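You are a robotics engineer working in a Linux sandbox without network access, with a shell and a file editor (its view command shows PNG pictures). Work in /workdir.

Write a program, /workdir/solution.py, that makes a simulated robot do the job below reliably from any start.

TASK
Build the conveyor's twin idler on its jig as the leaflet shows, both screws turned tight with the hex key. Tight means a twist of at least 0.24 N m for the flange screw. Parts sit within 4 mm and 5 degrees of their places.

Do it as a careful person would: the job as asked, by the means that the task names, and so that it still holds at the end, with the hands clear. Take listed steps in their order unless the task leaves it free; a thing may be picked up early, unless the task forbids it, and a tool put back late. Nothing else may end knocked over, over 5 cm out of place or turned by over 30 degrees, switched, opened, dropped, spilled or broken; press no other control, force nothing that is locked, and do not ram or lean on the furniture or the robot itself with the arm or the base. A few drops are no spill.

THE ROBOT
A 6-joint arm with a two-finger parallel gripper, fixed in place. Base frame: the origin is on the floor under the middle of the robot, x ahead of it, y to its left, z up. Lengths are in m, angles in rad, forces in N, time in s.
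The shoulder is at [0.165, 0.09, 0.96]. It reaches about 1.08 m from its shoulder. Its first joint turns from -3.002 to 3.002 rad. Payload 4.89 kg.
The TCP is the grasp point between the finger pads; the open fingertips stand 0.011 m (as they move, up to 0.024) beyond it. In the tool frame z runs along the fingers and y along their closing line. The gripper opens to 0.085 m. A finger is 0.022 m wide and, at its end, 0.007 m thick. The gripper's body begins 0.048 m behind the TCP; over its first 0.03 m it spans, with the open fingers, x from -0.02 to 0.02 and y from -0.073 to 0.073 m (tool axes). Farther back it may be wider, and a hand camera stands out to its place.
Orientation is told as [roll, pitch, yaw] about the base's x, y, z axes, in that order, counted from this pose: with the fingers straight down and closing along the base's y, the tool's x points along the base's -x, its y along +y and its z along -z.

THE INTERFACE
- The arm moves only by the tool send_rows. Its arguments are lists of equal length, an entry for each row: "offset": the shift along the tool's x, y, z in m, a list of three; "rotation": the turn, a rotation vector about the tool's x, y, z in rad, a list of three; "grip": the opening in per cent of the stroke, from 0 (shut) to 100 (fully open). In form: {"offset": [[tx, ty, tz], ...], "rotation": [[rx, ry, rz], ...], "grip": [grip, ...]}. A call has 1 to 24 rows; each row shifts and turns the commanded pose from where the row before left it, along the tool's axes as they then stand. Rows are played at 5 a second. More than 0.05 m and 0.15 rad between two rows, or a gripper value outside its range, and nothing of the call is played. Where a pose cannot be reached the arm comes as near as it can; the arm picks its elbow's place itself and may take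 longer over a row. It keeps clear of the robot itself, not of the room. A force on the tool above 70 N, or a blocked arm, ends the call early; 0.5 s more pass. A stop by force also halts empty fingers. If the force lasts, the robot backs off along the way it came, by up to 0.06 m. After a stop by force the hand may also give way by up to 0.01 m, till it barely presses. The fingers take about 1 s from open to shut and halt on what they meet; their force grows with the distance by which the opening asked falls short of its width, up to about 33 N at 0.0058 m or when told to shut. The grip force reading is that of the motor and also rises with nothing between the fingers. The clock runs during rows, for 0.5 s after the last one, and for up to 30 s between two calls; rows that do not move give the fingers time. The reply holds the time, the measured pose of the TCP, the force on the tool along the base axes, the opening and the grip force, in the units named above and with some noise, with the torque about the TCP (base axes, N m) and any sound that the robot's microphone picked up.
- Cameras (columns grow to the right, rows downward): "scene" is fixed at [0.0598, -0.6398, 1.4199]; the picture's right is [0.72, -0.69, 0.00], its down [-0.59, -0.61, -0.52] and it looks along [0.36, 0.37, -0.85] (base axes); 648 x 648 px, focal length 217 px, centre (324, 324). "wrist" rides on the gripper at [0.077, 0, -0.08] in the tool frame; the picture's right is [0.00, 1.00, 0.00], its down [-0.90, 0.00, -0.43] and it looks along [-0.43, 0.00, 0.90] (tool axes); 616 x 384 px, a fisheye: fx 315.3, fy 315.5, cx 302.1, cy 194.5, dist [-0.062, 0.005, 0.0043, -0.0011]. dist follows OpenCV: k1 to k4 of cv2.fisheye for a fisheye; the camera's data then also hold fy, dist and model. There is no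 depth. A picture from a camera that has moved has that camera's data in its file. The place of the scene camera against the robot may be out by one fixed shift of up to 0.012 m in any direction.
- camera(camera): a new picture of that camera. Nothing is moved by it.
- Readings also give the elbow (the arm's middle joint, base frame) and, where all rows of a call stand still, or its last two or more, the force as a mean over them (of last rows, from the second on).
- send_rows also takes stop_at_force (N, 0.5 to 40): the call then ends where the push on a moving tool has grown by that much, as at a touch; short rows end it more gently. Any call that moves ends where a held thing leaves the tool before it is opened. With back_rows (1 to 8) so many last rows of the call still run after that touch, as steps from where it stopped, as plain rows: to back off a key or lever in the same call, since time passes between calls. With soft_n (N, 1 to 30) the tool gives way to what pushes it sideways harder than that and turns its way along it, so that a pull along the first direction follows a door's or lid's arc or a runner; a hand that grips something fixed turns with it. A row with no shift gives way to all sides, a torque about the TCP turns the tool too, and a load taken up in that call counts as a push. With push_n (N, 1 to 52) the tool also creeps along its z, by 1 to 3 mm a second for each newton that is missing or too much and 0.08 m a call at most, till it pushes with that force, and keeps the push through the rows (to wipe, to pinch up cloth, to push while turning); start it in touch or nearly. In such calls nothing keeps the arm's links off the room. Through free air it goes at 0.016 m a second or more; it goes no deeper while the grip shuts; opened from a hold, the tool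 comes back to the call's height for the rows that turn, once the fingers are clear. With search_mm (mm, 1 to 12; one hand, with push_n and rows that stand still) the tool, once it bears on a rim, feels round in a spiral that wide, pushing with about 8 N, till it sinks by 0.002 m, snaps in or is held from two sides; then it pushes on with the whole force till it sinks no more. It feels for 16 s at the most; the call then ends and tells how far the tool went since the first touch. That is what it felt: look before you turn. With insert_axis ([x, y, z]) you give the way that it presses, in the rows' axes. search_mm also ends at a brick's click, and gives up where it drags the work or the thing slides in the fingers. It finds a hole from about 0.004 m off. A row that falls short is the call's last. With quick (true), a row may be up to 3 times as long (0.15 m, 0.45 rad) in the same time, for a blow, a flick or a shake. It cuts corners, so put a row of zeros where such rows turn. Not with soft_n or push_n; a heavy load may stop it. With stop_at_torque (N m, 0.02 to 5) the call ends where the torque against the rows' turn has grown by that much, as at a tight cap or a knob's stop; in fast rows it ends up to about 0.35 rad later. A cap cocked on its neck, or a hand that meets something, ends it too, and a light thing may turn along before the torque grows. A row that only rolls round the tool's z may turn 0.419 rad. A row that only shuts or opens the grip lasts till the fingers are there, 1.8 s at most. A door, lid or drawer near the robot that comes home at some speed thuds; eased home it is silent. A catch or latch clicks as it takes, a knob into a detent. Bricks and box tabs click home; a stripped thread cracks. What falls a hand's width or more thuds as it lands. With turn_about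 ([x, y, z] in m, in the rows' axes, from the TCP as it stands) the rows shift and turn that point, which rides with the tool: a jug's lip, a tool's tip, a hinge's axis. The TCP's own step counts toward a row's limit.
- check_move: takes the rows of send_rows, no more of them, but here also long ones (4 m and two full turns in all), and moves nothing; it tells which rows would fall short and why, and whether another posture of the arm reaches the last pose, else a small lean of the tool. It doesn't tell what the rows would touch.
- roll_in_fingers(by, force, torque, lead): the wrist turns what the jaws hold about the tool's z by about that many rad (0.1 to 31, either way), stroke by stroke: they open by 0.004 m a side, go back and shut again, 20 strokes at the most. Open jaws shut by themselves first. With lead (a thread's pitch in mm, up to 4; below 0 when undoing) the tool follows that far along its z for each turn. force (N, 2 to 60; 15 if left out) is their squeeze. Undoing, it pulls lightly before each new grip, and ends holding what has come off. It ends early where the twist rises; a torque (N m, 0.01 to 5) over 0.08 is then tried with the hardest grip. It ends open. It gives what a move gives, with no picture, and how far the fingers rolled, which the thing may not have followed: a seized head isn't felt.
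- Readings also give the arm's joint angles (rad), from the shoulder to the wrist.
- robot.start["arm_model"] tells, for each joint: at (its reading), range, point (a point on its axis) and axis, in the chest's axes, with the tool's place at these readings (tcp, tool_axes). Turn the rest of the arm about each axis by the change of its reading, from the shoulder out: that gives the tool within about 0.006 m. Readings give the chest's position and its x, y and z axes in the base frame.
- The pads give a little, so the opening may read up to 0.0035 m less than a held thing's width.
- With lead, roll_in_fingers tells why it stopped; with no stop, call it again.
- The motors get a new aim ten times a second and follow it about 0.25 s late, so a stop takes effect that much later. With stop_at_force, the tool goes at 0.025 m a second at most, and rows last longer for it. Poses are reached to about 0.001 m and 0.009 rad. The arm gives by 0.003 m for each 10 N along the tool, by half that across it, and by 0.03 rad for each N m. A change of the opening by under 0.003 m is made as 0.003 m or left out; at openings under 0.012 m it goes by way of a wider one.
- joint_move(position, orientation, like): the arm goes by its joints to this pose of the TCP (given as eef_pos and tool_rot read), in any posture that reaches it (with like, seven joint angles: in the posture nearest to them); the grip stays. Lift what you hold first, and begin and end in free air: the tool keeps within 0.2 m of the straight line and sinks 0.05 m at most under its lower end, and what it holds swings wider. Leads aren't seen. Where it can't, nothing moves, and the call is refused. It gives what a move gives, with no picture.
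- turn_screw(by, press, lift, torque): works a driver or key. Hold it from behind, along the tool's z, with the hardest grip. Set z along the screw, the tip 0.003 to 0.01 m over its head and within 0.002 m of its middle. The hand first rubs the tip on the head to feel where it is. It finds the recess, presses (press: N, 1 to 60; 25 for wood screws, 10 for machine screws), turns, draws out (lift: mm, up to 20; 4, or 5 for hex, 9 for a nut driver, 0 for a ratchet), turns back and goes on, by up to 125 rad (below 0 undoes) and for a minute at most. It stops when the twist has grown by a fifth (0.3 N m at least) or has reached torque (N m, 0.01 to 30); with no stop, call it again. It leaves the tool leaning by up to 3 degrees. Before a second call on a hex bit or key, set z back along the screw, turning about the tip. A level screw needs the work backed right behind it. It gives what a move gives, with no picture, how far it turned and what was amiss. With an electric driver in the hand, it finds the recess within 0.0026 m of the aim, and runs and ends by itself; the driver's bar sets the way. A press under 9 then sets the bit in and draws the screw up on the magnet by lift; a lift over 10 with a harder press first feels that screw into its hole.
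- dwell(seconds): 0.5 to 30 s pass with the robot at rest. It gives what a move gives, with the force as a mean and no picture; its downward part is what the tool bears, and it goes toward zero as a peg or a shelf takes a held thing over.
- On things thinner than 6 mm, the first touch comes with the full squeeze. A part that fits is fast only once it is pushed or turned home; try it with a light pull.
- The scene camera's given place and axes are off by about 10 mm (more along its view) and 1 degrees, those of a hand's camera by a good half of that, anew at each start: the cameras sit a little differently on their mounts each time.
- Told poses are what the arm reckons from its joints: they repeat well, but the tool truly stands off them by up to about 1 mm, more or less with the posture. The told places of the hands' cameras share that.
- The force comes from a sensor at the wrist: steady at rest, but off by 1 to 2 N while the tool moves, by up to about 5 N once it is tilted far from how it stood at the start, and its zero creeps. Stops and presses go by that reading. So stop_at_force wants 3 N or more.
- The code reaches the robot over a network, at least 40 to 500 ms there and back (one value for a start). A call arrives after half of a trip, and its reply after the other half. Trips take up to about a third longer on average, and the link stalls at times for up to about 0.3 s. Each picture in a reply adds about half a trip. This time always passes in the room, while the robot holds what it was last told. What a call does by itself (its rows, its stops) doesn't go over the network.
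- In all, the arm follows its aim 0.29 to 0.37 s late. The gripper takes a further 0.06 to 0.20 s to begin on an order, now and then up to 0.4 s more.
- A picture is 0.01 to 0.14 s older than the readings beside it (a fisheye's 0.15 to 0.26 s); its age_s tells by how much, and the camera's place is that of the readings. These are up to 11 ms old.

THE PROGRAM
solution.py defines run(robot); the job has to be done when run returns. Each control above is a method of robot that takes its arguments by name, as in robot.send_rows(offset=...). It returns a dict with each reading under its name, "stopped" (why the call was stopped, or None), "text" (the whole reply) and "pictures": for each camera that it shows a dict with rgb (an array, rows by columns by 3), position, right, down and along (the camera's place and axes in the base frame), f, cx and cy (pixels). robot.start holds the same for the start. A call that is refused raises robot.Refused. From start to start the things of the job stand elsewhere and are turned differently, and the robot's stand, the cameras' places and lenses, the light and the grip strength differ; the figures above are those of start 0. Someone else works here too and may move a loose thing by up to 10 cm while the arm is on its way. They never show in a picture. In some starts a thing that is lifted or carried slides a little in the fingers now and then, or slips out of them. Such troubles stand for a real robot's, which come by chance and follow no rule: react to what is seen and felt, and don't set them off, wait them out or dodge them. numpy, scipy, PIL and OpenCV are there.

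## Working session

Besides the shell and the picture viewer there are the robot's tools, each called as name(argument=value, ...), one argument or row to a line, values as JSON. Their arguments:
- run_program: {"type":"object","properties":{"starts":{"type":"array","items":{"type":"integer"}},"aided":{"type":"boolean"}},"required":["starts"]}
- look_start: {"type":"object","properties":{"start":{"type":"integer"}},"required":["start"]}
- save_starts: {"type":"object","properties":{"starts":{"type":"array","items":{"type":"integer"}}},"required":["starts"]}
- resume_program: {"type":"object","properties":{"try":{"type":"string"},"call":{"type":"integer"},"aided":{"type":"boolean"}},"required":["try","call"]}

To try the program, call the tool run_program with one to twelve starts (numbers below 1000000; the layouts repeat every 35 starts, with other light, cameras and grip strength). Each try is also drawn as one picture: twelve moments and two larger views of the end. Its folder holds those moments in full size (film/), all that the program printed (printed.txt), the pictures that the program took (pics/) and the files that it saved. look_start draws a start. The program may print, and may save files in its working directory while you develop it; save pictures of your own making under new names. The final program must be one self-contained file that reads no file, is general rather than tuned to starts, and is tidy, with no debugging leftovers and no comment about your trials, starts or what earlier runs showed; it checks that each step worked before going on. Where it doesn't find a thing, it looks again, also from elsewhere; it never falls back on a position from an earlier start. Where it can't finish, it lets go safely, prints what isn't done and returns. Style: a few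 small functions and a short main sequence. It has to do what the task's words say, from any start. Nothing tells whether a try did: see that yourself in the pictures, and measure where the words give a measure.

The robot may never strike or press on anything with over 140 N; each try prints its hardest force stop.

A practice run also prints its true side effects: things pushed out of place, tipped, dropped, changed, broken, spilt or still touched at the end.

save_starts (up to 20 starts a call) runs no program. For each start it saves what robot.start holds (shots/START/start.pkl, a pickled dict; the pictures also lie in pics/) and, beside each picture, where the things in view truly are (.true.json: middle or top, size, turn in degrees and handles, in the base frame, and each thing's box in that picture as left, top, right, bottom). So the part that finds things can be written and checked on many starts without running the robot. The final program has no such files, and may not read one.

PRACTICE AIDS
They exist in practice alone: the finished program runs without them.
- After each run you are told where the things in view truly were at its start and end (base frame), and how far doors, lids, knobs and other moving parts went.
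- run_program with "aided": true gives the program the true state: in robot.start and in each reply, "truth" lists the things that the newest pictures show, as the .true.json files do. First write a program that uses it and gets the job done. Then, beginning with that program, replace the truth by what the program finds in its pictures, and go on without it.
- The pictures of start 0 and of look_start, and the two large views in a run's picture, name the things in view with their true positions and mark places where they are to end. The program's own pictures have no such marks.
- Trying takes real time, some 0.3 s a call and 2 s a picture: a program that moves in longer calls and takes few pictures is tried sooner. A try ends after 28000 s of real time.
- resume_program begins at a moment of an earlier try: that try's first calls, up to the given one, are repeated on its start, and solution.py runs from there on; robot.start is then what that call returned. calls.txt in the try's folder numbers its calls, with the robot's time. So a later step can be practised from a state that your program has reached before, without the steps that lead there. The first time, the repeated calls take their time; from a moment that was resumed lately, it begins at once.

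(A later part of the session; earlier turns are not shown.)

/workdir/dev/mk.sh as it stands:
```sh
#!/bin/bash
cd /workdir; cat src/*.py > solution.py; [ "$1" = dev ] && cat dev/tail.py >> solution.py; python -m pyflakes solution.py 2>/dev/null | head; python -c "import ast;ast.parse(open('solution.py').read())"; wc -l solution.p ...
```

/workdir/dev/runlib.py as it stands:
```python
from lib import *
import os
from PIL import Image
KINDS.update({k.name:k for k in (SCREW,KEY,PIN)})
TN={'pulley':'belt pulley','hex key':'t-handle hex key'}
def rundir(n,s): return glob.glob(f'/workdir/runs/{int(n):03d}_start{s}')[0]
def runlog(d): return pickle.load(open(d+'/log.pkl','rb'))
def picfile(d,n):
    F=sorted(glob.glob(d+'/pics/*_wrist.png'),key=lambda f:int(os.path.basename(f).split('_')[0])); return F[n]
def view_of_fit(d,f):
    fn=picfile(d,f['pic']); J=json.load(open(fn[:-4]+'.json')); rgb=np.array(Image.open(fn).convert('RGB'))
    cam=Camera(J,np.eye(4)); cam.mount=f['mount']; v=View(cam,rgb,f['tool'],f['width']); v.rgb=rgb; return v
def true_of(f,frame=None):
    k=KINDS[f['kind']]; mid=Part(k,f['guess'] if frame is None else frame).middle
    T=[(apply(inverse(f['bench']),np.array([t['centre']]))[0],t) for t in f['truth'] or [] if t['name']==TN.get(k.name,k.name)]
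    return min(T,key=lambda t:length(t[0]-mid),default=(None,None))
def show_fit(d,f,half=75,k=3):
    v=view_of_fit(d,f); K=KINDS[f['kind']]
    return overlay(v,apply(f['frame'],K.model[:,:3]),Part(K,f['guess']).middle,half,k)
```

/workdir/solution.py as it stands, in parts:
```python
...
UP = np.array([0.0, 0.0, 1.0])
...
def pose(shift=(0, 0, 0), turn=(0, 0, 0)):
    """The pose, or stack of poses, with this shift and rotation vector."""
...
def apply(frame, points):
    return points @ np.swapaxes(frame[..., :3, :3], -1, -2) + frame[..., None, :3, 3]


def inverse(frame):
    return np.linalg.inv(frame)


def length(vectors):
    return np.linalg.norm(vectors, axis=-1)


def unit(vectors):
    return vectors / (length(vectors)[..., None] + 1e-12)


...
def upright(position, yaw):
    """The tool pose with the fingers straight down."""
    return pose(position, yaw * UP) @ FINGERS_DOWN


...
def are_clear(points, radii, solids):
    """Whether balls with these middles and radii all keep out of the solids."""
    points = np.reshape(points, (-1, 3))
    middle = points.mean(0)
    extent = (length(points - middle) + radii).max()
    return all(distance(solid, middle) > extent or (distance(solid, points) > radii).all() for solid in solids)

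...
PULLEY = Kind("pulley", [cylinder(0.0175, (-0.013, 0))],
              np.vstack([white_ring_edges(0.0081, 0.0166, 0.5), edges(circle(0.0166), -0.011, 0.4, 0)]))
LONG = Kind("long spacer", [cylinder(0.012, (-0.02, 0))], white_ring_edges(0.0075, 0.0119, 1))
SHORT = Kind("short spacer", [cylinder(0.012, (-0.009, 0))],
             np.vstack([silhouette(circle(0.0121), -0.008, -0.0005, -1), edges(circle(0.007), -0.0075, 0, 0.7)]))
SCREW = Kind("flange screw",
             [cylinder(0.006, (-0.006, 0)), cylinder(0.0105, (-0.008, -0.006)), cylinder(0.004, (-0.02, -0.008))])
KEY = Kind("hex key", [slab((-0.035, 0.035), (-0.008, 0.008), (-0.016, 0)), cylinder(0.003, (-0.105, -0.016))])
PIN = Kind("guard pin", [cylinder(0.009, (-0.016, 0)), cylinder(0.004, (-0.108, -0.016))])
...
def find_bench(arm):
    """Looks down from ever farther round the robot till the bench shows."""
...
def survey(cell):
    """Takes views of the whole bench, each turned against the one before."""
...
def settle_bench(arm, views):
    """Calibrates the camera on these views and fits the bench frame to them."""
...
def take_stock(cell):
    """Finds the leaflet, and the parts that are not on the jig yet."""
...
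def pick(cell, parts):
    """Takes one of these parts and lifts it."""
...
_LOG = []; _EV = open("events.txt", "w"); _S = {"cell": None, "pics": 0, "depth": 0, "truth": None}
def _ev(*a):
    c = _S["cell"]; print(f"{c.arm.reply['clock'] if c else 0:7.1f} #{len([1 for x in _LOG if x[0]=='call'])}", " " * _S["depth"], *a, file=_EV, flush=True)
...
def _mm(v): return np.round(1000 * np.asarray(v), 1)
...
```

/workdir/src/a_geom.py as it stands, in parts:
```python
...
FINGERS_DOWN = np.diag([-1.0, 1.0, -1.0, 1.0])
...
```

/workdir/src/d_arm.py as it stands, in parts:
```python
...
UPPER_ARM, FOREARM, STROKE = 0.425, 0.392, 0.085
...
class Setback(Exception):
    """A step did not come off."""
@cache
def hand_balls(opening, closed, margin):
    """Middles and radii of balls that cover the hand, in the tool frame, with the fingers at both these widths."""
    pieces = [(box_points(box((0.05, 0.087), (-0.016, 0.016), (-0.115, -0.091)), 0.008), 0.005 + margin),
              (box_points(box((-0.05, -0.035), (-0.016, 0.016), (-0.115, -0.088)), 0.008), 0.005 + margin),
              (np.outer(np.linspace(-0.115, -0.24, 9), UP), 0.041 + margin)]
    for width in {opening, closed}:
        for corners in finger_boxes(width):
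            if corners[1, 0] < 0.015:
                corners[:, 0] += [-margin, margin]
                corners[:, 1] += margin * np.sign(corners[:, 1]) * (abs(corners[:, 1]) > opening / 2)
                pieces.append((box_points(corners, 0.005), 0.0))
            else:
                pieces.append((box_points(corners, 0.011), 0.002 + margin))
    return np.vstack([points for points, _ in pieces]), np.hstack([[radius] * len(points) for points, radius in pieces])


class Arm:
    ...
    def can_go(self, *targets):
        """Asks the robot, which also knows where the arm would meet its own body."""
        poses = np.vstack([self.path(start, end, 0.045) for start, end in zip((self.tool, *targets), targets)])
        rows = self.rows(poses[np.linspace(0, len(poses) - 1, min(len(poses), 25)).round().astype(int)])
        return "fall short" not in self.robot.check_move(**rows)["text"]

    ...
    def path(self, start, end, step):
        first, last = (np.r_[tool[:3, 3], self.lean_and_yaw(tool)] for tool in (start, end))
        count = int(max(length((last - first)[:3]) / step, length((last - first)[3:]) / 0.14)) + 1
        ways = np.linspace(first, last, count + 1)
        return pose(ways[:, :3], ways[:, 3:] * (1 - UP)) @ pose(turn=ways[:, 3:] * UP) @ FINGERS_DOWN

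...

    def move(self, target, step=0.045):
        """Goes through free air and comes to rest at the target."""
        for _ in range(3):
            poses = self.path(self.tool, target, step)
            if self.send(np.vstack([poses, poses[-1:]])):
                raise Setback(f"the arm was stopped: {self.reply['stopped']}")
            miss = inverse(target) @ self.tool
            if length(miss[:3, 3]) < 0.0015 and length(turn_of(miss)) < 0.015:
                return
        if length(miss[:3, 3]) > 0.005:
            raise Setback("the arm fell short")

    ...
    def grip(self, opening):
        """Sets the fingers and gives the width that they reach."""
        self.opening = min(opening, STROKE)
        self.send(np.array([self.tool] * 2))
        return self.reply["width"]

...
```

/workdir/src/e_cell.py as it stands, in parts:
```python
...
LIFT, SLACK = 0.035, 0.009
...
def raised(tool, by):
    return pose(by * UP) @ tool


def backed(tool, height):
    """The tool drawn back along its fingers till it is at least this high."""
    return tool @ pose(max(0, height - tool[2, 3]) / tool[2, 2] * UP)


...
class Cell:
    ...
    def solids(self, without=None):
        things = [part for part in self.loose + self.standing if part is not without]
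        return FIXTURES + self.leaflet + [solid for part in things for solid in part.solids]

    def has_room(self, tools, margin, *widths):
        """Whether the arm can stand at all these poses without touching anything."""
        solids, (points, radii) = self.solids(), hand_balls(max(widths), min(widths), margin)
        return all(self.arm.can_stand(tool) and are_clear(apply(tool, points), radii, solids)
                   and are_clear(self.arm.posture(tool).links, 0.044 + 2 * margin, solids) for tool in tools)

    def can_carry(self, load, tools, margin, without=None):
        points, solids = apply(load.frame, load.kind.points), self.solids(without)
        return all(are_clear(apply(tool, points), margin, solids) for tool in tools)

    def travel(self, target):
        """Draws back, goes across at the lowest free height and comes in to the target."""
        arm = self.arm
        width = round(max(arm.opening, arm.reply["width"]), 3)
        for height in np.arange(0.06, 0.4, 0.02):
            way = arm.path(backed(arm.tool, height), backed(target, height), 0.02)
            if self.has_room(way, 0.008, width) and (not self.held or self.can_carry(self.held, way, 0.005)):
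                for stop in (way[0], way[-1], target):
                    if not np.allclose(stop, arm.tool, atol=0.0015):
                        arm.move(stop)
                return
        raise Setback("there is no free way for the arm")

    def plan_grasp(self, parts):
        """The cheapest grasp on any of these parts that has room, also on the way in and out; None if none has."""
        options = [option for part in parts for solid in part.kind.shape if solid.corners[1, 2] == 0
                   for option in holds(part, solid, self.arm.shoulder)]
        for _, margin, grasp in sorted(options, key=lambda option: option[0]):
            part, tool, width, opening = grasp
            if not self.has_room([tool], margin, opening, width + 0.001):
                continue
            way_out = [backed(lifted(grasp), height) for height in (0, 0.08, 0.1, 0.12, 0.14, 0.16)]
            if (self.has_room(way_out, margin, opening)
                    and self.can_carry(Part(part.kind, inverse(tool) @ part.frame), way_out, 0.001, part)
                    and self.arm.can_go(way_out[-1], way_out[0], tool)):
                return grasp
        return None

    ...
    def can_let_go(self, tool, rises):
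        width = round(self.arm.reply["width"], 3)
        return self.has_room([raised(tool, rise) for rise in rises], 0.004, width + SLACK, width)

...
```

View /workdir/pics/look.png

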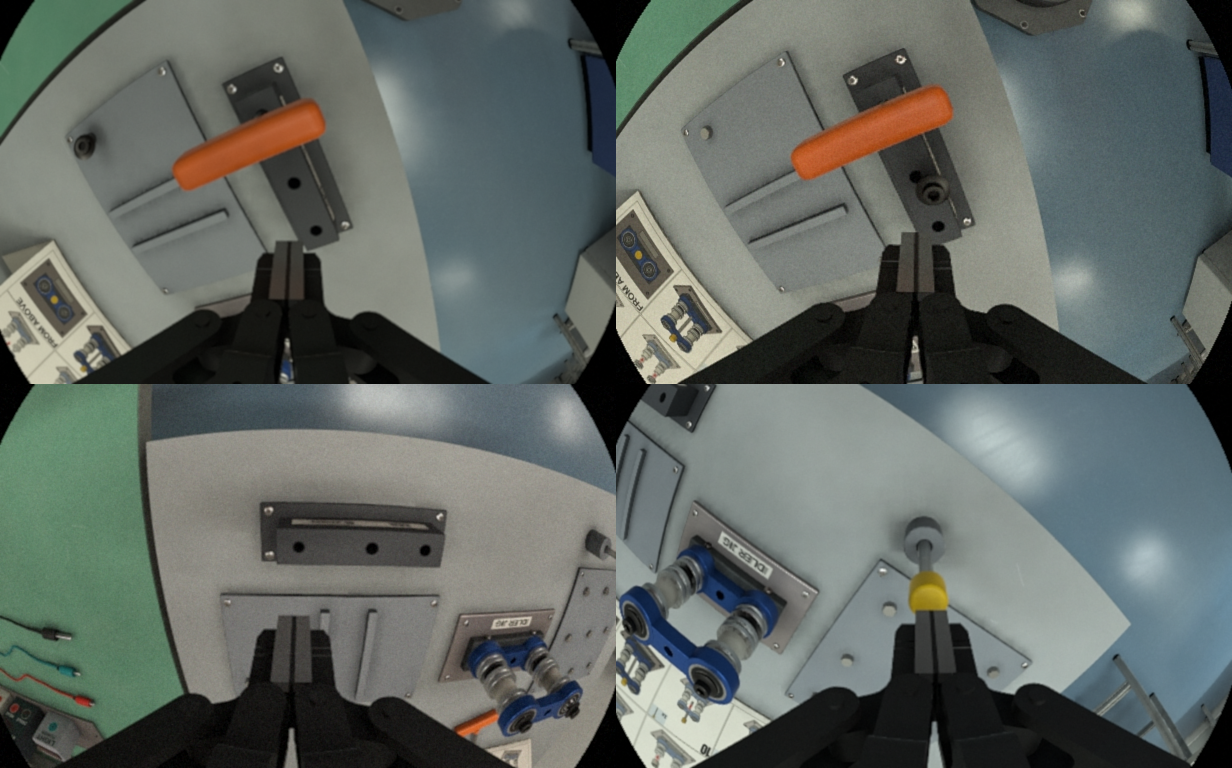

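```bash
cd /workdir/dev
python - <<'E'
from runlib import *
d=rundir(19,5); C=[x for x in runlog(d) if x[0]=='call']
for i in range(609,621):
    c=C[i]; r=c[3]; h=r.get('inhand')
    print(i+1,c[1],c[2],r['clock'],None if r['eef_pos'] is None else round(1000*(r['eef_pos'][2]-.72),1),r['wrist_force'],r['width'],(r['stopped'] or '')[:70],h and ((h[1]*1000).round(1),h[2]))
E
for s in 2 5 1; do grep -E "twist|stroke True" ../runs/019_start$s/events.txt | awk '{ if ($3=="twist") printf "%s ", $4; else printf "| stop roll %s: ", $6}'; echo; grep -c stroke ../runs/019_start$s/events.txt; done; grep -h -i -E "turned|amiss|twist" ../runs/00*/printed.txt ../runs/01[01]*/printed.txt | cut -c1-220 | head -12
```

```text
610 camera {'camera': 'wrist'} None None None None  None
611 send_rows {} 1105.0 161.1 [2.4, 1.4, 7.7] 0.016  (array([-0.2,  1.5, 73.1]), 2)
612 send_rows {} 1106.2 161.2 [1.8, 0.2, 17.1] 0.016  (array([ 0.8,  1.7, 73.2]), 2)
613 send_rows {} 1107.5 161.0 [0.4, 0.0, 24.3] 0.016  (array([ 0.1,  2. , 73. ]), 2)
614 send_rows {} 1108.7 159.3 [0.2, -0.5, 29.7] 0.016  (array([-1.1,  1.8, 71.3]), 2)
615 send_rows {} 1109.9 157.8 [0.3, 0.1, 30.7] 0.016  (array([-0.2,  1.3, 69.8]), 2)
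616 send_rows {} 1111.1 157.4 [0.4, -0.3, 29.6] 0.016  (array([-0.9,  1.1, 69.4]), 2)
617 send_rows {} 1112.3 157.4 [-0.1, -0.1, 30.1] 0.016  (array([-0.8,  1. , 69.4]), 2)
618 send_rows {'stop_at_force': 10} 1118.0 104.9 [0.5, 0.5, -0.5] 0.0144 stopped in row 24: the force on the tool changed by as much as was ask (array([-0.9,  0.4, 16.9]), 3)
619 send_rows {} 1119.4 105.6 [0.0, 0.0, 0.0] 0.0239  None
620 send_rows {} 1121.0 141.3 [0.6, 0.1, -0.4] 0.0239  None
621 check_move {} None None None None  None
-0.02 | stop roll -1.94: -0.45 -0.01 -0.02 -0.02 -0.01 -0.01 -0.01 -0.01 0.22 0.43 -0.02 | stop roll 1.20: -0.43 -0.02 0.0 -0.01 -0.01 -0.01 -0.01 -0.01 0.33 0.41 0.43 
15
0.0 | stop roll 0.73: -0.46 -0.02 | stop roll 1.13: -0.45 -0.02 0.0 0.0 0.0 -0.01 0.01 0.0 0.2 0.44 
14
0.03 | stop roll 1.23: -0.43 0.0 0.0 -0.01 0.0 -0.02 0.0 0.0 0.0 0.0 -0.01 -0.02 -0.01 0.0 0.0 0.01 0.0 -0.01 0.01 0.01 -0.01 0.0 -0.01 -0.01 0.0 -0.01 0.01 0.01 -0.01 -0.01 -0.01 -0.02 -0.01 -0.01 -0.01 0.01 0.01 -0.01 0.0 -0.01 -0.01 0.0 -0.01 -0.01 0.0 -0.01 -0.01 0.01 -0.01 -0.01 0.0 -0.02 0.0 0.0 -0.01 0.01 -0.01 -0.01 -0.02 0.0 -0.02 0.0 -0.01 0.0 0.0 -0.01 -0.01 0.0 0.0 -0.01 0.0 -0.02 -0.01 0.01 0.01 0.0 0.0 -0.03 -0.01 0.01 -0.01 -0.02 -0.01 -0.01 0.0 0.0 0.01 0.0 -0.01 -0.01 -0.02 -0.01 0.0 -0.01 0.01 -0.02 -0.01 -0.03 0.01 -0.01 -0.01 0.0 0.0 0.0 0.01 0.0 -0.01 -0.02 0.01 -0.01 -0.03 0.01 -0.02 -0.02 -0.01 -0.03 -0.02 -0.03 -0.01 -0.01 -0.03 -0.01 -0.04 -0.02 -0.02 -0.03 -0.01 -0.02 -0.02 -0.02 -0.02 -0.02 -0.02 -0.02 -0.01 -0.02 -0.01 -0.01 -0.02 -0.03 -0.02 0.0 0.0 0.0 -0.01 -0.02 -0.02 -0.02 -0.02 -0.02 -0.03 -0.02 -0.02 -0.01 -0.03 
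20
   | clock: 123.2 | eef_pos: [0.2895, -0.5375, 0.9555] | tool_rot: [0.005, -0.003, 2.531] | wrist_force: [0.2, 0.7, -1.0] | torque: [-0.09, 0.02, -0.01] | width: 0.016 | gripper_force: 25.7 | turned: 6.475 ['stopped', 'c
   truth turned {'name': 'flange screw', 'centre': [0.289, -0.538, 0.838], 'size': [0.021, 0.021, 0.02], 'yaw': 0.0, 'tilt': 0, 'foot_top_z': [0.828, 0.848]}
   truth turned {'name': 't-handle hex key', 'centre': [0.289, -0.538, 0.901], 'size': [0.07, 0.016, 0.105], 'yaw': 145.0, 'tilt': 0, 'foot_top_z': [0.849, 0.954]}
   | clock: 185.1 | eef_pos: [0.289, -0.5363, 0.9537] | tool_rot: [-0.004, 0.0, 2.498] | wrist_force: [0.0, 0.5, -1.2] | torque: [-0.06, -0.01, -0.01] | width: 0.016 | gripper_force: 25.8 | turned: 6.301
   truth turned {'name': 'flange screw', 'centre': [0.289, -0.538, 0.836], 'size': [0.021, 0.021, 0.02], 'yaw': 173.0, 'tilt': 0, 'foot_top_z': [0.826, 0.846]}
   truth turned {'name': 't-handle hex key', 'centre': [0.289, -0.537, 0.9], 'size': [0.07, 0.016, 0.105], 'yaw': 143.0, 'tilt': 0, 'foot_top_z': [0.847, 0.952]}
   | clock: 248.4 | eef_pos: [0.2893, -0.5372, 0.9517] | tool_rot: [-0.005, -0.005, 2.541] | wrist_force: [0.2, 0.6, -0.5] | torque: [-0.09, 0.04, -0.01] | width: 0.016 | gripper_force: 26.3 | turned: 6.126
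   truth turned {'name': 'flange screw', 'centre': [0.289, -0.538, 0.834], 'size': [0.021, 0.021, 0.02], 'yaw': 1.0, 'tilt': 0, 'foot_top_z': [0.824, 0.844]}
   truth turned {'name': 't-handle hex key', 'centre': [0.289, -0.538, 0.898], 'size': [0.07, 0.016, 0.105], 'yaw': 146.0, 'tilt': 0, 'foot_top_z': [0.845, 0.95]}
   | clock: 285.0 | eef_pos: [0.2892, -0.5375, 0.9449] | tool_rot: [-0.003, -0.006, -1.635] | wrist_force: [-0.1, 0.8, 0.6] | torque: [-0.1, 0.02, -0.01] | width: 0.016 | gripper_force: 25.9 | turned: 1.117 | stopped: th
   truth turned {'name': 'flange screw', 'centre': [0.289, -0.538, 0.833], 'size': [0.021, 0.021, 0.02], 'yaw': -177.0, 'tilt': 0, 'foot_top_z': [0.823, 0.843]}
   truth turned {'name': 't-handle hex key', 'centre': [0.289, -0.538, 0.891], 'size': [0.07, 0.016, 0.105], 'yaw': -93.0, 'tilt': 0, 'foot_top_z': [0.838, 0.943]}
```

```bash
cd /workdir
python - <<'E'
import re
p='src/d_arm.py'; s=open(p).read()
s=s.replace('''def hand_balls(opening, closed, margin):
    """Middles and radii of balls that cover the hand, in the tool frame, with the fingers at both these widths."""''','''def hand_balls(margin, *widths):
    """Middles and radii of balls that cover the hand, in the tool frame, with the fingers at all these widths."""''')
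s=s.replace("for width in {opening, closed}:","for width in widths:").replace("(abs(corners[:, 1]) > opening / 2)","(abs(corners[:, 1]) > max(widths) / 2)")
s=s.replace('''            miss = inverse(target) @ self.tool
''','''            if length(self.reply["wrist_force"]) > 12:
                raise Setback("the hand has met something")
            miss = inverse(target) @ self.tool
''')
s=s.replace("def move(self, target, step=0.045):","def move(self, target, step=0.04):")
open(p,'w').write(s)
p='src/e_cell.py'; s=open(p).read()
s=s.replace("hand_balls(max(widths), min(widths), margin)","hand_balls(margin, *widths)")
a=s.index("    def travel(self, target):"); b=s.index("    def plan_grasp")
s=s[:a]+'''    def travel(self, target):
        """Draws back, goes across at the lowest free height and comes in to the target."""
        arm = self.arm
        widths = np.linspace(0, round(max(arm.opening, arm.reply["width"]), 3), 3)
        for height in np.arange(0.08, 0.4, 0.02):
            entry = raised(target, max(0, height - target[2, 3])) if self.held else backed(target, height)
            way = arm.path(backed(arm.tool, height), entry, 0.015)
            sagging = raised(way, -0.008)
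            if self.has_room(sagging, 0.008, *widths) and (not self.held or self.can_carry(self.held, sagging, 0.006)):
                for stop in (way[0], way[-1], target):
                    if not np.allclose(stop, arm.tool, atol=0.0015):
                        arm.move(stop)
                return
        raise Setback("there is no free way for the arm")

'''+s[b:]
s=s.replace("for rise in rises], 0.004, width + SLACK, width)","for rise in rises], 0.002, width + SLACK, width)")
open(p,'w').write(s)
E
cat > dev/x8_body.py <<'E'


def _shot(cell, tag, v):
    _LOG.append(("view", dict(tag=tag, pic=_S["pics"], tool=v.tool, width=cell.arm.reply["width"], truth=_S["truth"], bench=cell.arm.bench, mount=cell.arm.camera.mount)))
def build(cell):
    arm = cell.arm
    find_bench(arm); survey(cell); settle_bench(arm, cell.views); take_stock(cell)
    rng = np.random.default_rng(int(abs(arm.bench[0, 3]) * 1e5))
    spots = []
    for kind in (SCREW, SCREW, LONG, PULLEY, SHORT, KEY, PIN):
        try:
            pick(cell, [p for p in cell.loose + cell.standing if p.kind is kind and p.score > 0])
            if kind.model is None:
                cell.travel(raised(arm.tool, 0.04))
            _shot(cell, "hand " + kind.name, arm.look())
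            for _ in range(400):
                spot = np.array([rng.uniform(-0.28, 0.25), rng.uniform(-0.11, 0.12), 0])
                if not are_clear(spot + 0.03 * UP, 0.03 if kind.depth < 0.05 else 0.06, cell.solids()[1:]): continue
                lean = rng.uniform(0.3, 0.5) if kind.depth > 0.05 else rng.uniform(0.5, 1.1) if kind is SCREW else rng.uniform(1.1, 1.3)
                tool = upright(spot, rng.uniform(-3.14, 3.14)) @ pose(turn=(0, lean, 0) if kind is not KEY else (lean, 0, 0))
                low = apply(tool @ cell.held.frame, kind.points)[:, 2].min()
                tool = raised(tool, (0.012 if kind.depth > 0.05 else rng.uniform(0.03, 0.07) if kind is SCREW else 0.015) - low)
                if cell.has_room([tool], 0.004, 0.05, 0.02) and arm.can_go(raised(tool, 0.1), tool): break
            cell.travel(tool); arm.grip(arm.reply["width"] + 0.025); arm.robot.dwell(seconds=1.5)
            cell.held = None; arm.move(backed(arm.tool, 0.17))
        except Setback as e:
            _ev("setback", e); cell.held = None; arm.grip(0.05); arm.move(backed(arm.tool, 0.17))
    _look = arm.look
    def look():
        v = _look(); _shot(cell, _S.get("tag", "survey"), v); return v
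    arm.look = look
    survey(cell)
    T = {}
    for x in _LOG:
        if x[0] == "view" and x[1]["tag"] == "survey":
            for t in x[1]["truth"] or []:
                if t["name"] in ("flange screw", "t-handle hex key", "guard pin") or (t["tilt"] > 60 and ("spacer" in t["name"] or "pulley" in t["name"])):
                    p = apply(inverse(arm.bench), np.array([t["centre"]]))[0]
                    if not any(n == t["name"] and length(q - p) < 0.01 for n, q in T.values()): T[len(T)] = (t["name"], p); _ev("stray", t["name"], _mm(p), t["tilt"])
    for k, (name, p) in T.items():
        if p[2] < -0.01: continue
        _S["tag"] = f"close {k} {name}"
        out = unit((p - arm.shoulder) * (1 - UP))
        for spin in (-2.2, -0.75, 0.75, 2.2):
            for height, lean in product((0.1, 0.16), (0, 0.3, 0.6)):
                tool = pose(p, lean * np.cross(out, UP)) @ upright((0, 0, height), np.arctan2(out[1], out[0]) + spin)
                if cell.has_room([tool], 0.012, STROKE) and arm.can_go(tool):
                    cell.travel(tool); arm.look(); break
E
dev/mk.sh dev; cat dev/x8_body.py >> solution.py
```

```text
1129 solution.py
```

run_program(
  starts=[0,2,8,11,14,21],
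  aided=true,
)

```text
start 0: the program ran to its end; ended at 250 s after 172 calls; force stops 0; side effects: none; picture: runs/020_start0/film.png
truly, at the start (base frame, m): bearing block middle [0.269, -0.641, 0.733], turned -21.0 degrees; belt pulley middle [0.432, -0.736, 0.732], turned -56.0 degrees; belt pulley middle [0.67, -0.535, 0.726], turned -56.0 degrees; short spacer middle [0.442, -0.604, 0.724], turned 64.0 degrees; short spacer middle [0.525, -0.787, 0.73], turned 69.0 degrees; belt pulley middle [0.698, -0.717, 0.726], turned -145.0 degrees; belt pulley middle [0.525, -0.711, 0.732], turned -81.0 degrees; long spacer middle [0.296, -0.824, 0.73], turned -113.0 degrees; long spacer middle [0.708, -0.657, 0.73], turned -49.0 degrees; belt pulley middle [0.375, -0.805, 0.726], turned -142.0 degrees; belt pulley middle [0.305, -0.566, 0.726], turned 4.0 degrees; bearing block middle [0.095, -0.798, 0.73], turned 133.0 degrees; guard pin middle [0.49, -0.553, 0.774], turned -180.0 degrees; flange screw middle [0.235, -0.568, 0.754], turned -180.0 degrees; flange screw middle [0.195, -0.568, 0.754], turned -180.0 degrees
truly, at the end (base frame, m): 
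Not finished: there is no free way for the arm

start 2: the program ran to its end; ended at 210 s after 116 calls; force stops 0; side effects: none; picture: runs/020_start2/film.png
truly, at the start (base frame, m): bearing block middle [0.485, -0.679, 0.73], turned -21.0 degrees; belt pulley middle [0.456, -0.471, 0.726], turned 165.0 degrees; belt pulley middle [0.61, -0.76, 0.726], turned 179.0 degrees; short spacer middle [0.648, -0.447, 0.724], turned 67.0 degrees; short spacer middle [0.693, -0.572, 0.73], turned -117.0 degrees; belt pulley middle [0.712, -0.445, 0.726], turned 49.0 degrees; belt pulley middle [0.419, -0.551, 0.732], turned -71.0 degrees; long spacer middle [0.385, -0.471, 0.73], turned -177.0 degrees; long spacer middle [0.59, -0.822, 0.73], turned 74.0 degrees; belt pulley middle [0.737, -0.736, 0.726], turned 28.0 degrees; belt pulley middle [0.291, -0.701, 0.726], turned -127.0 degrees; bearing block middle [0.141, -0.666, 0.732], turned -138.0 degrees; guard pin middle [0.54, -0.453, 0.774], turned -180.0 degrees; flange screw middle [0.285, -0.468, 0.754], turned -180.0 degrees; flange screw middle [0.245, -0.468, 0.754], turned -180.0 degrees
truly, at the end (base frame, m): 
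Not finished: the arm fell short

start 8: the program ran to its end; ended at 166 s after 111 calls; force stops 0; side effects: none; picture: runs/020_start8/film.png
truly, at the start (base frame, m): bearing block middle [0.514, -0.32, 0.737], turned -62.0 degrees; belt pulley middle [0.681, -0.022, 0.726], turned -167.0 degrees; belt pulley middle [0.818, -0.18, 0.726], turned 6.0 degrees; short spacer middle [0.763, -0.244, 0.724], turned 124.0 degrees; short spacer middle [0.817, 0.017, 0.73], turned -33.0 degrees; belt pulley middle [0.942, 0.089, 0.726], turned 56.0 degrees; belt pulley middle [0.767, -0.032, 0.731], turned -63.0 degrees; long spacer middle [0.608, -0.044, 0.73], turned 101.0 degrees; long spacer middle [1.001, -0.045, 0.73], turned 129.0 degrees; belt pulley middle [0.912, -0.137, 0.726], turned 51.0 degrees; belt pulley middle [0.63, -0.176, 0.732], turned 176.0 degrees; bearing block middle [0.608, -0.406, 0.727], turned -97.0 degrees; guard pin middle [0.702, 0.062, 0.774], turned -135.0 degrees; flange screw middle [0.532, -0.129, 0.754], turned -135.0 degrees; flange screw middle [0.504, -0.158, 0.754], turned -135.0 degrees; t-handle hex key middle [0.469, -0.193, 0.776], turned -45.0 degrees
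truly, at the end (base frame, m): bearing block middle [0.514, -0.32, 0.737], turned -62.0 degrees; belt pulley middle [0.681, -0.022, 0.726], turned -167.0 degrees; belt pulley middle [0.818, -0.18, 0.726], turned 6.0 degrees; short spacer middle [0.763, -0.244, 0.724], turned 124.0 degrees; short spacer middle [0.817, 0.017, 0.73], turned -33.0 degrees; belt pulley middle [0.942, 0.089, 0.726], turned 56.0 degrees; belt pulley middle [0.767, -0.032, 0.731], turned -63.0 degrees; long spacer middle [0.67, -0.082, 0.733], turned -62.0 degrees; long spacer middle [1.001, -0.045, 0.73], turned 129.0 degrees; belt pulley middle [0.912, -0.137, 0.726], turned 51.0 degrees; belt pulley middle [0.63, -0.176, 0.732], turned 176.0 degrees; bearing block middle [0.608, -0.406, 0.727], turned -97.0 degrees; guard pin middle [0.702, 0.062, 0.774], turned -135.0 degrees; flange screw middle [0.693, -0.308, 0.728], turned -85.0 degrees; flange screw middle [0.63, -0.066, 0.73], turned 67.0 degrees; t-handle hex key middle [0.469, -0.193, 0.776], turned -45.0 degrees
Not finished: the arm fell short

start 11: the program ran to its end; ended at 174 s after 101 calls; force stops 1, the hardest at 70 N; side effects: none; picture: runs/020_start11/film.png
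truly, at the start (base frame, m): bearing block middle [0.459, -0.301, 0.731], turned 170.0 degrees; belt pulley middle [1.06, -0.047, 0.726], turned 135.0 degrees; belt pulley middle [0.949, -0.084, 0.726], turned -85.0 degrees; short spacer middle [0.72, -0.029, 0.724], turned 85.0 degrees; short spacer middle [0.74, -0.214, 0.724], turned 128.0 degrees; belt pulley middle [0.979, 0.044, 0.729], turned -79.0 degrees; belt pulley middle [0.75, -0.137, 0.732], turned 148.0 degrees; long spacer middle [1.029, -0.003, 0.73], turned 82.0 degrees; long spacer middle [0.804, 0.184, 0.73], turned 98.0 degrees; belt pulley middle [0.897, -0.008, 0.732], turned 59.0 degrees; belt pulley middle [0.503, -0.072, 0.726], turned -101.0 degrees; bearing block middle [0.642, -0.078, 0.731], turned -4.0 degrees; guard pin middle [0.702, 0.062, 0.774], turned -135.0 degrees; flange screw middle [0.532, -0.129, 0.754], turned -135.0 degrees; flange screw middle [0.504, -0.158, 0.754], turned -135.0 degrees; t-handle hex key middle [0.469, -0.193, 0.776], turned -45.0 degrees
truly, at the end (base frame, m): bearing block middle [0.459, -0.301, 0.731], turned 170.0 degrees; belt pulley middle [1.06, -0.047, 0.726], turned 135.0 degrees; belt pulley middle [0.949, -0.084, 0.726], turned -85.0 degrees; short spacer middle [0.72, -0.029, 0.724], turned 85.0 degrees; short spacer middle [0.74, -0.214, 0.724], turned 128.0 degrees; belt pulley middle [0.979, 0.044, 0.729], turned -79.0 degrees; belt pulley middle [0.75, -0.137, 0.732], turned 148.0 degrees; long spacer middle [1.029, -0.003, 0.73], turned 82.0 degrees; long spacer middle [0.804, 0.184, 0.73], turned 98.0 degrees; belt pulley middle [0.897, -0.008, 0.732], turned 59.0 degrees; belt pulley middle [0.503, -0.072, 0.726], turned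 -101.0 degrees; bearing block middle [0.642, -0.078, 0.731], turned -4.0 degrees; guard pin middle [0.702, 0.062, 0.774], turned -135.0 degrees; flange screw middle [0.759, -0.25, 0.73], turned 143.0 degrees; flange screw middle [0.679, -0.37, 0.73], turned -90.0 degrees; t-handle hex key middle [0.469, -0.193, 0.776], turned -45.0 degrees
Not finished: the arm fell short

start 14: the program ran to its end; ended at 157 s after 111 calls; force stops 0; side effects: none; picture: runs/020_start14/film.png
truly, at the start (base frame, m): bearing block middle [0.474, -0.568, 0.727], turned -177.0 degrees; belt pulley middle [0.499, -0.497, 0.726], turned 124.0 degrees; belt pulley middle [0.442, -0.748, 0.726], turned -138.0 degrees; short spacer middle [0.355, -0.759, 0.724], turned -125.0 degrees; short spacer middle [0.597, -0.456, 0.724], turned 9.0 degrees; belt pulley middle [0.688, -0.482, 0.726], turned 74.0 degrees; belt pulley middle [0.813, -0.519, 0.726], turned 118.0 degrees; long spacer middle [0.437, -0.679, 0.736], turned -43.0 degrees; long spacer middle [0.672, -0.786, 0.73], turned 0.0 degrees; belt pulley middle [0.52, -0.791, 0.726], turned -84.0 degrees; belt pulley middle [0.251, -0.756, 0.726], turned -105.0 degrees; bearing block middle [0.575, -0.676, 0.736], turned 125.0 degrees; guard pin middle [0.59, -0.503, 0.774], turned -180.0 degrees; flange screw middle [0.335, -0.518, 0.754], turned -180.0 degrees; flange screw middle [0.295, -0.518, 0.754], turned -180.0 degrees; t-handle hex key middle [0.245, -0.518, 0.776], turned -90.0 degrees
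truly, at the end (base frame, m): bearing block middle [0.474, -0.568, 0.727], turned -177.0 degrees; belt pulley middle [0.499, -0.497, 0.726], turned 124.0 degrees; belt pulley middle [0.442, -0.748, 0.726], turned -138.0 degrees; short spacer middle [0.355, -0.759, 0.724], turned -125.0 degrees; short spacer middle [0.597, -0.456, 0.724], turned 9.0 degrees; belt pulley middle [0.688, -0.482, 0.726], turned 74.0 degrees; belt pulley middle [0.813, -0.519, 0.726], turned 118.0 degrees; long spacer middle [0.437, -0.679, 0.736], turned -43.0 degrees; long spacer middle [0.672, -0.786, 0.73], turned 0.0 degrees; belt pulley middle [0.52, -0.791, 0.726], turned -84.0 degrees; belt pulley middle [0.251, -0.756, 0.726], turned -105.0 degrees; bearing block middle [0.575, -0.676, 0.736], turned 125.0 degrees; guard pin middle [0.59, -0.503, 0.774], turned -180.0 degrees; flange screw middle [0.387, -0.521, 0.73], turned -155.0 degrees; flange screw middle [0.479, -0.725, 0.73], turned 173.0 degrees; leaflet middle [0.46, -0.947, 0.853], turned 179.0 degrees
Not finished: there is no free way for the arm

start 21: the program ran to its end; ended at 195 s after 115 calls; force stops 0; side effects: none; picture: runs/020_start21/film.png
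truly, at the start (base frame, m): bearing block middle [0.187, -0.655, 0.741], turned -180.0 degrees; belt pulley middle [0.68, -0.583, 0.726], turned -108.0 degrees; belt pulley middle [0.533, -0.752, 0.732], turned 85.0 degrees; short spacer middle [0.354, -0.793, 0.724], turned 143.0 degrees; short spacer middle [0.416, -0.543, 0.724], turned -155.0 degrees; belt pulley middle [0.336, -0.582, 0.726], turned 66.0 degrees; belt pulley middle [0.644, -0.83, 0.726], turned -151.0 degrees; long spacer middle [0.5, -0.84, 0.73], turned 20.0 degrees; long spacer middle [0.41, -0.834, 0.73], turned -61.0 degrees; belt pulley middle [0.4, -0.646, 0.732], turned -151.0 degrees; belt pulley middle [0.074, -0.659, 0.732], turned -69.0 degrees; bearing block middle [0.247, -0.752, 0.735], turned -51.0 degrees; guard pin middle [0.49, -0.553, 0.774], turned -180.0 degrees; flange screw middle [0.235, -0.568, 0.754], turned -180.0 degrees; flange screw middle [0.195, -0.568, 0.754], turned -180.0 degrees; t-handle hex key middle [0.145, -0.568, 0.776], turned -90.0 degrees
truly, at the end (base frame, m): 
Not finished: the arm fell short
```

```bash
cd /workdir && for s in 0 2 8 11 14 21; do echo "== $s"; grep -E "setback|stray|!!|SOUND" runs/020_start$s/events.txt | cut -c1-130 | head -8; done; cd dev; python - <<'E'
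from runlib import *
for s in (2,8,11,21):
    d=rundir(20,s); L=runlog(d); C=[x for x in L if x[0]=='call' and x[1]=='send_rows']; B=L[-1][1]; print(s)
    for c in C[-9:]:
        r=c[3]; T=inverse(B)@pose(r['eef_pos'],Rotation.from_euler('xyz',r['tool_rot']).as_rotvec())@FINGERS_DOWN
        print(r['clock'],(T[:3,3]*1000).round(),T[:3,2].round(2),r['wrist_force'],r['width'],(r['stopped'] or '')[:60])
E
```

```text
== 0
  172.6 #102  setback the arm was stopped: stopped in row 3: the arm was blocked (forearm on something outside); the commanded pos
  238.8 #152    !! Setback('no part to take was found in a place where the hand has room') tcp[-490.4  -86.6  169.9] F[-0.2, -0.6,
  238.8 #152   !! Setback('no part to take was found in a place where the hand has room') tcp[-490.4  -86.6  169.9] F[-0.2, -0.6, 
  238.8 #152  setback no part to take was found in a place where the hand has room
  243.8 #155    !! Setback('there is no free way for the arm') tcp[-490.4  -86.6  169.9] F[-0.6, -0.7, -0.9] w49.2
  243.8 #155   !! Setback('there is no free way for the arm') tcp[-490.4  -86.6  169.9] F[-0.6, -0.7, -0.9] w49.2
  243.8 #155  setback there is no free way for the arm
  246.2 #170   !! Setback('there is no free way for the arm') tcp[-491.2  -85.8  169.9] F[-0.2, -0.9, -0.7] w49.2
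== 2
  203.2 #110  setback the arm fell short
== 8
  160.8 #105  setback the arm was stopped: stopped in row 3: the arm was blocked (forearm on something outside); the commanded pos
== 11
  167.4 #95  setback the arm fell short
== 14
  143.6 #94    !! Setback('there is no free way for the arm') tcp[-170.8 -165.9  169.9] F[1.3, -0.5, -0.7] w36.7
  143.6 #94   !! Setback('there is no free way for the arm') tcp[-170.8 -165.9  169.9] F[1.3, -0.5, -0.7] w36.7
  143.6 #94  setback there is no free way for the arm
  146.5 #97    !! Setback('there is no free way for the arm') tcp[-170.4 -165.7  169.8] F[1.1, -0.6, -0.8] w50.0
  146.5 #97   !! Setback('there is no free way for the arm') tcp[-170.4 -165.7  169.8] F[1.1, -0.6, -0.8] w50.0
  146.5 #97  setback there is no free way for the arm
  149.0 #100    !! Setback('there is no free way for the arm') tcp[-172.  -165.5  169.6] F[1.1, -0.4, -1.1] w50.0
  149.0 #100   !! Setback('there is no free way for the arm') tcp[-172.  -165.5  169.6] F[1.1, -0.4, -1.1] w50.0
== 21
  188.9 #109  setback the arm was stopped: stopped in row 5: the arm was blocked (hand on something outside); the commanded pose i
2
195.1 [-52. 119.  33.] [-0.54 -0.76 -0.35] [-1.1, 1.7, 4.7] 0.0244 
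196.9 [-52. 119.  33.] [-0.54 -0.77 -0.35] [-1.1, 1.6, 4.4] 0.0493 
200.7 [-47. 125.  36.] [-0.54 -0.77 -0.35] [-1.4, 1.1, 3.6] 0.0493 
201.9 [-48. 125.  36.] [-0.54 -0.77 -0.35] [-1.4, 1.2, 3.6] 0.0493 
203.2 [-48. 125.  36.] [-0.54 -0.77 -0.35] [-1.5, 1.4, 3.7] 0.0493 
204.4 [-48. 125.  36.] [-0.54 -0.77 -0.35] [-1.7, 1.1, 3.7] 0.0493 
205.8 [-48. 125.  36.] [-0.54 -0.77 -0.35] [-1.3, 0.9, 3.5] 0.0493 
207.1 [-48. 125.  36.] [-0.54 -0.77 -0.35] [-1.6, 1.0, 3.2] 0.0493 
208.3 [-48. 125.  36.] [-0.54 -0.77 -0.35] [-1.5, 1.4, 3.7] 0.0493 
8
151.2 [-25. 127.  59.] [-0. -0. -1.] [-0.5, 0.3, 0.1] 0.0231 
153.1 [-25. 127. 100.] [-0. -0. -1.] [-0.3, 0.5, -0.5] 0.0231 
158.8 [-78.  90. 100.] [ 0.7  -0.66 -0.29] [-1.9, -1.6, 0.9] 0.0231 
159.8 [-78.  89. 100.] [ 0.7  -0.66 -0.28] [-1.8, -1.4, 1.2] 0.0231 
160.8 [-79.  89.  90.] [ 0.7  -0.66 -0.29] [-1.5, -1.7, 1.1] 0.0231 stopped in row 3: the arm was blocked (forearm on something 
162.4 [-79.  89.  90.] [ 0.7  -0.66 -0.29] [-1.4, -1.4, 1.4] 0.0504 
163.4 [-93. 103.  96.] [ 0.7  -0.66 -0.29] [-1.1, -1.7, 1.3] 0.0504 
164.4 [-93. 103.  96.] [ 0.7  -0.66 -0.29] [-1.4, -1.6, 1.3] 0.0504 
165.4 [-93. 103.  96.] [ 0.7  -0.66 -0.29] [-1.1, -1.9, 1.3] 0.0504 
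11
159.6 [-173.  -98.   83.] [ 0.49  0.73 -0.48] [1.5, -1.3, 2.2] 0.0115 
161.2 [-172.  -98.   83.] [ 0.49  0.73 -0.48] [1.7, -1.0, 2.6] 0.0364 
165.1 [-211. -153.  120.] [ 0.49  0.73 -0.48] [2.3, -1.3, 2.3] 0.0364 
166.2 [-211. -154.  121.] [ 0.49  0.72 -0.48] [2.2, -0.9, 2.4] 0.0364 
167.4 [-213. -155.  122.] [ 0.49  0.72 -0.49] [2.0, -1.3, 2.3] 0.0364 
168.9 [-213. -155.  122.] [ 0.49  0.72 -0.49] [1.9, -1.3, 2.4] 0.0504 
170.1 [-214. -155.  124.] [ 0.49  0.72 -0.49] [1.9, -1.0, 2.0] 0.0504 
171.2 [-216. -156.  125.] [ 0.49  0.72 -0.49] [1.9, -1.1, 2.2] 0.0504 
172.3 [-217. -157.  126.] [ 0.5   0.72 -0.49] [1.7, -1.0, 2.3] 0.0504 
21
177.9 [  35. -145.   26.] [ 0.03 -0.1  -0.99] [-0.9, -0.8, 0.5] 0.0241 
179.8 [  35. -145.   61.] [ 0.04 -0.09 -1.  ] [-0.6, -0.5, -0.4] 0.0241 
182.2 [  31. -136.  160.] [ 0.04 -0.09 -1.  ] [-0.6, -0.4, -0.3] 0.0241 
187.1 [ 13. 102. 159.] [ 0.9  -0.27 -0.33] [1.7, 1.9, -1.8] 0.0241 
188.9 [ 13. 100.  64.] [ 0.9  -0.28 -0.33] [0.6, 2.4, -2.6] 0.0241 stopped in row 5: the arm was blocked (hand on something out
190.4 [ 13. 100.  64.] [ 0.9  -0.28 -0.33] [0.5, 2.3, -2.6] 0.0499 
192.3 [-143.  147.  120.] [ 0.9  -0.28 -0.33] [1.6, 2.1, -2.1] 0.0499 
193.3 [-143.  147.  120.] [ 0.9  -0.27 -0.33] [1.1, 2.2, -2.4] 0.0499 
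194.4 [-143.  147.  120.] [ 0.9  -0.27 -0.33] [1.1, 2.0, -2.1] 0.0499 
```

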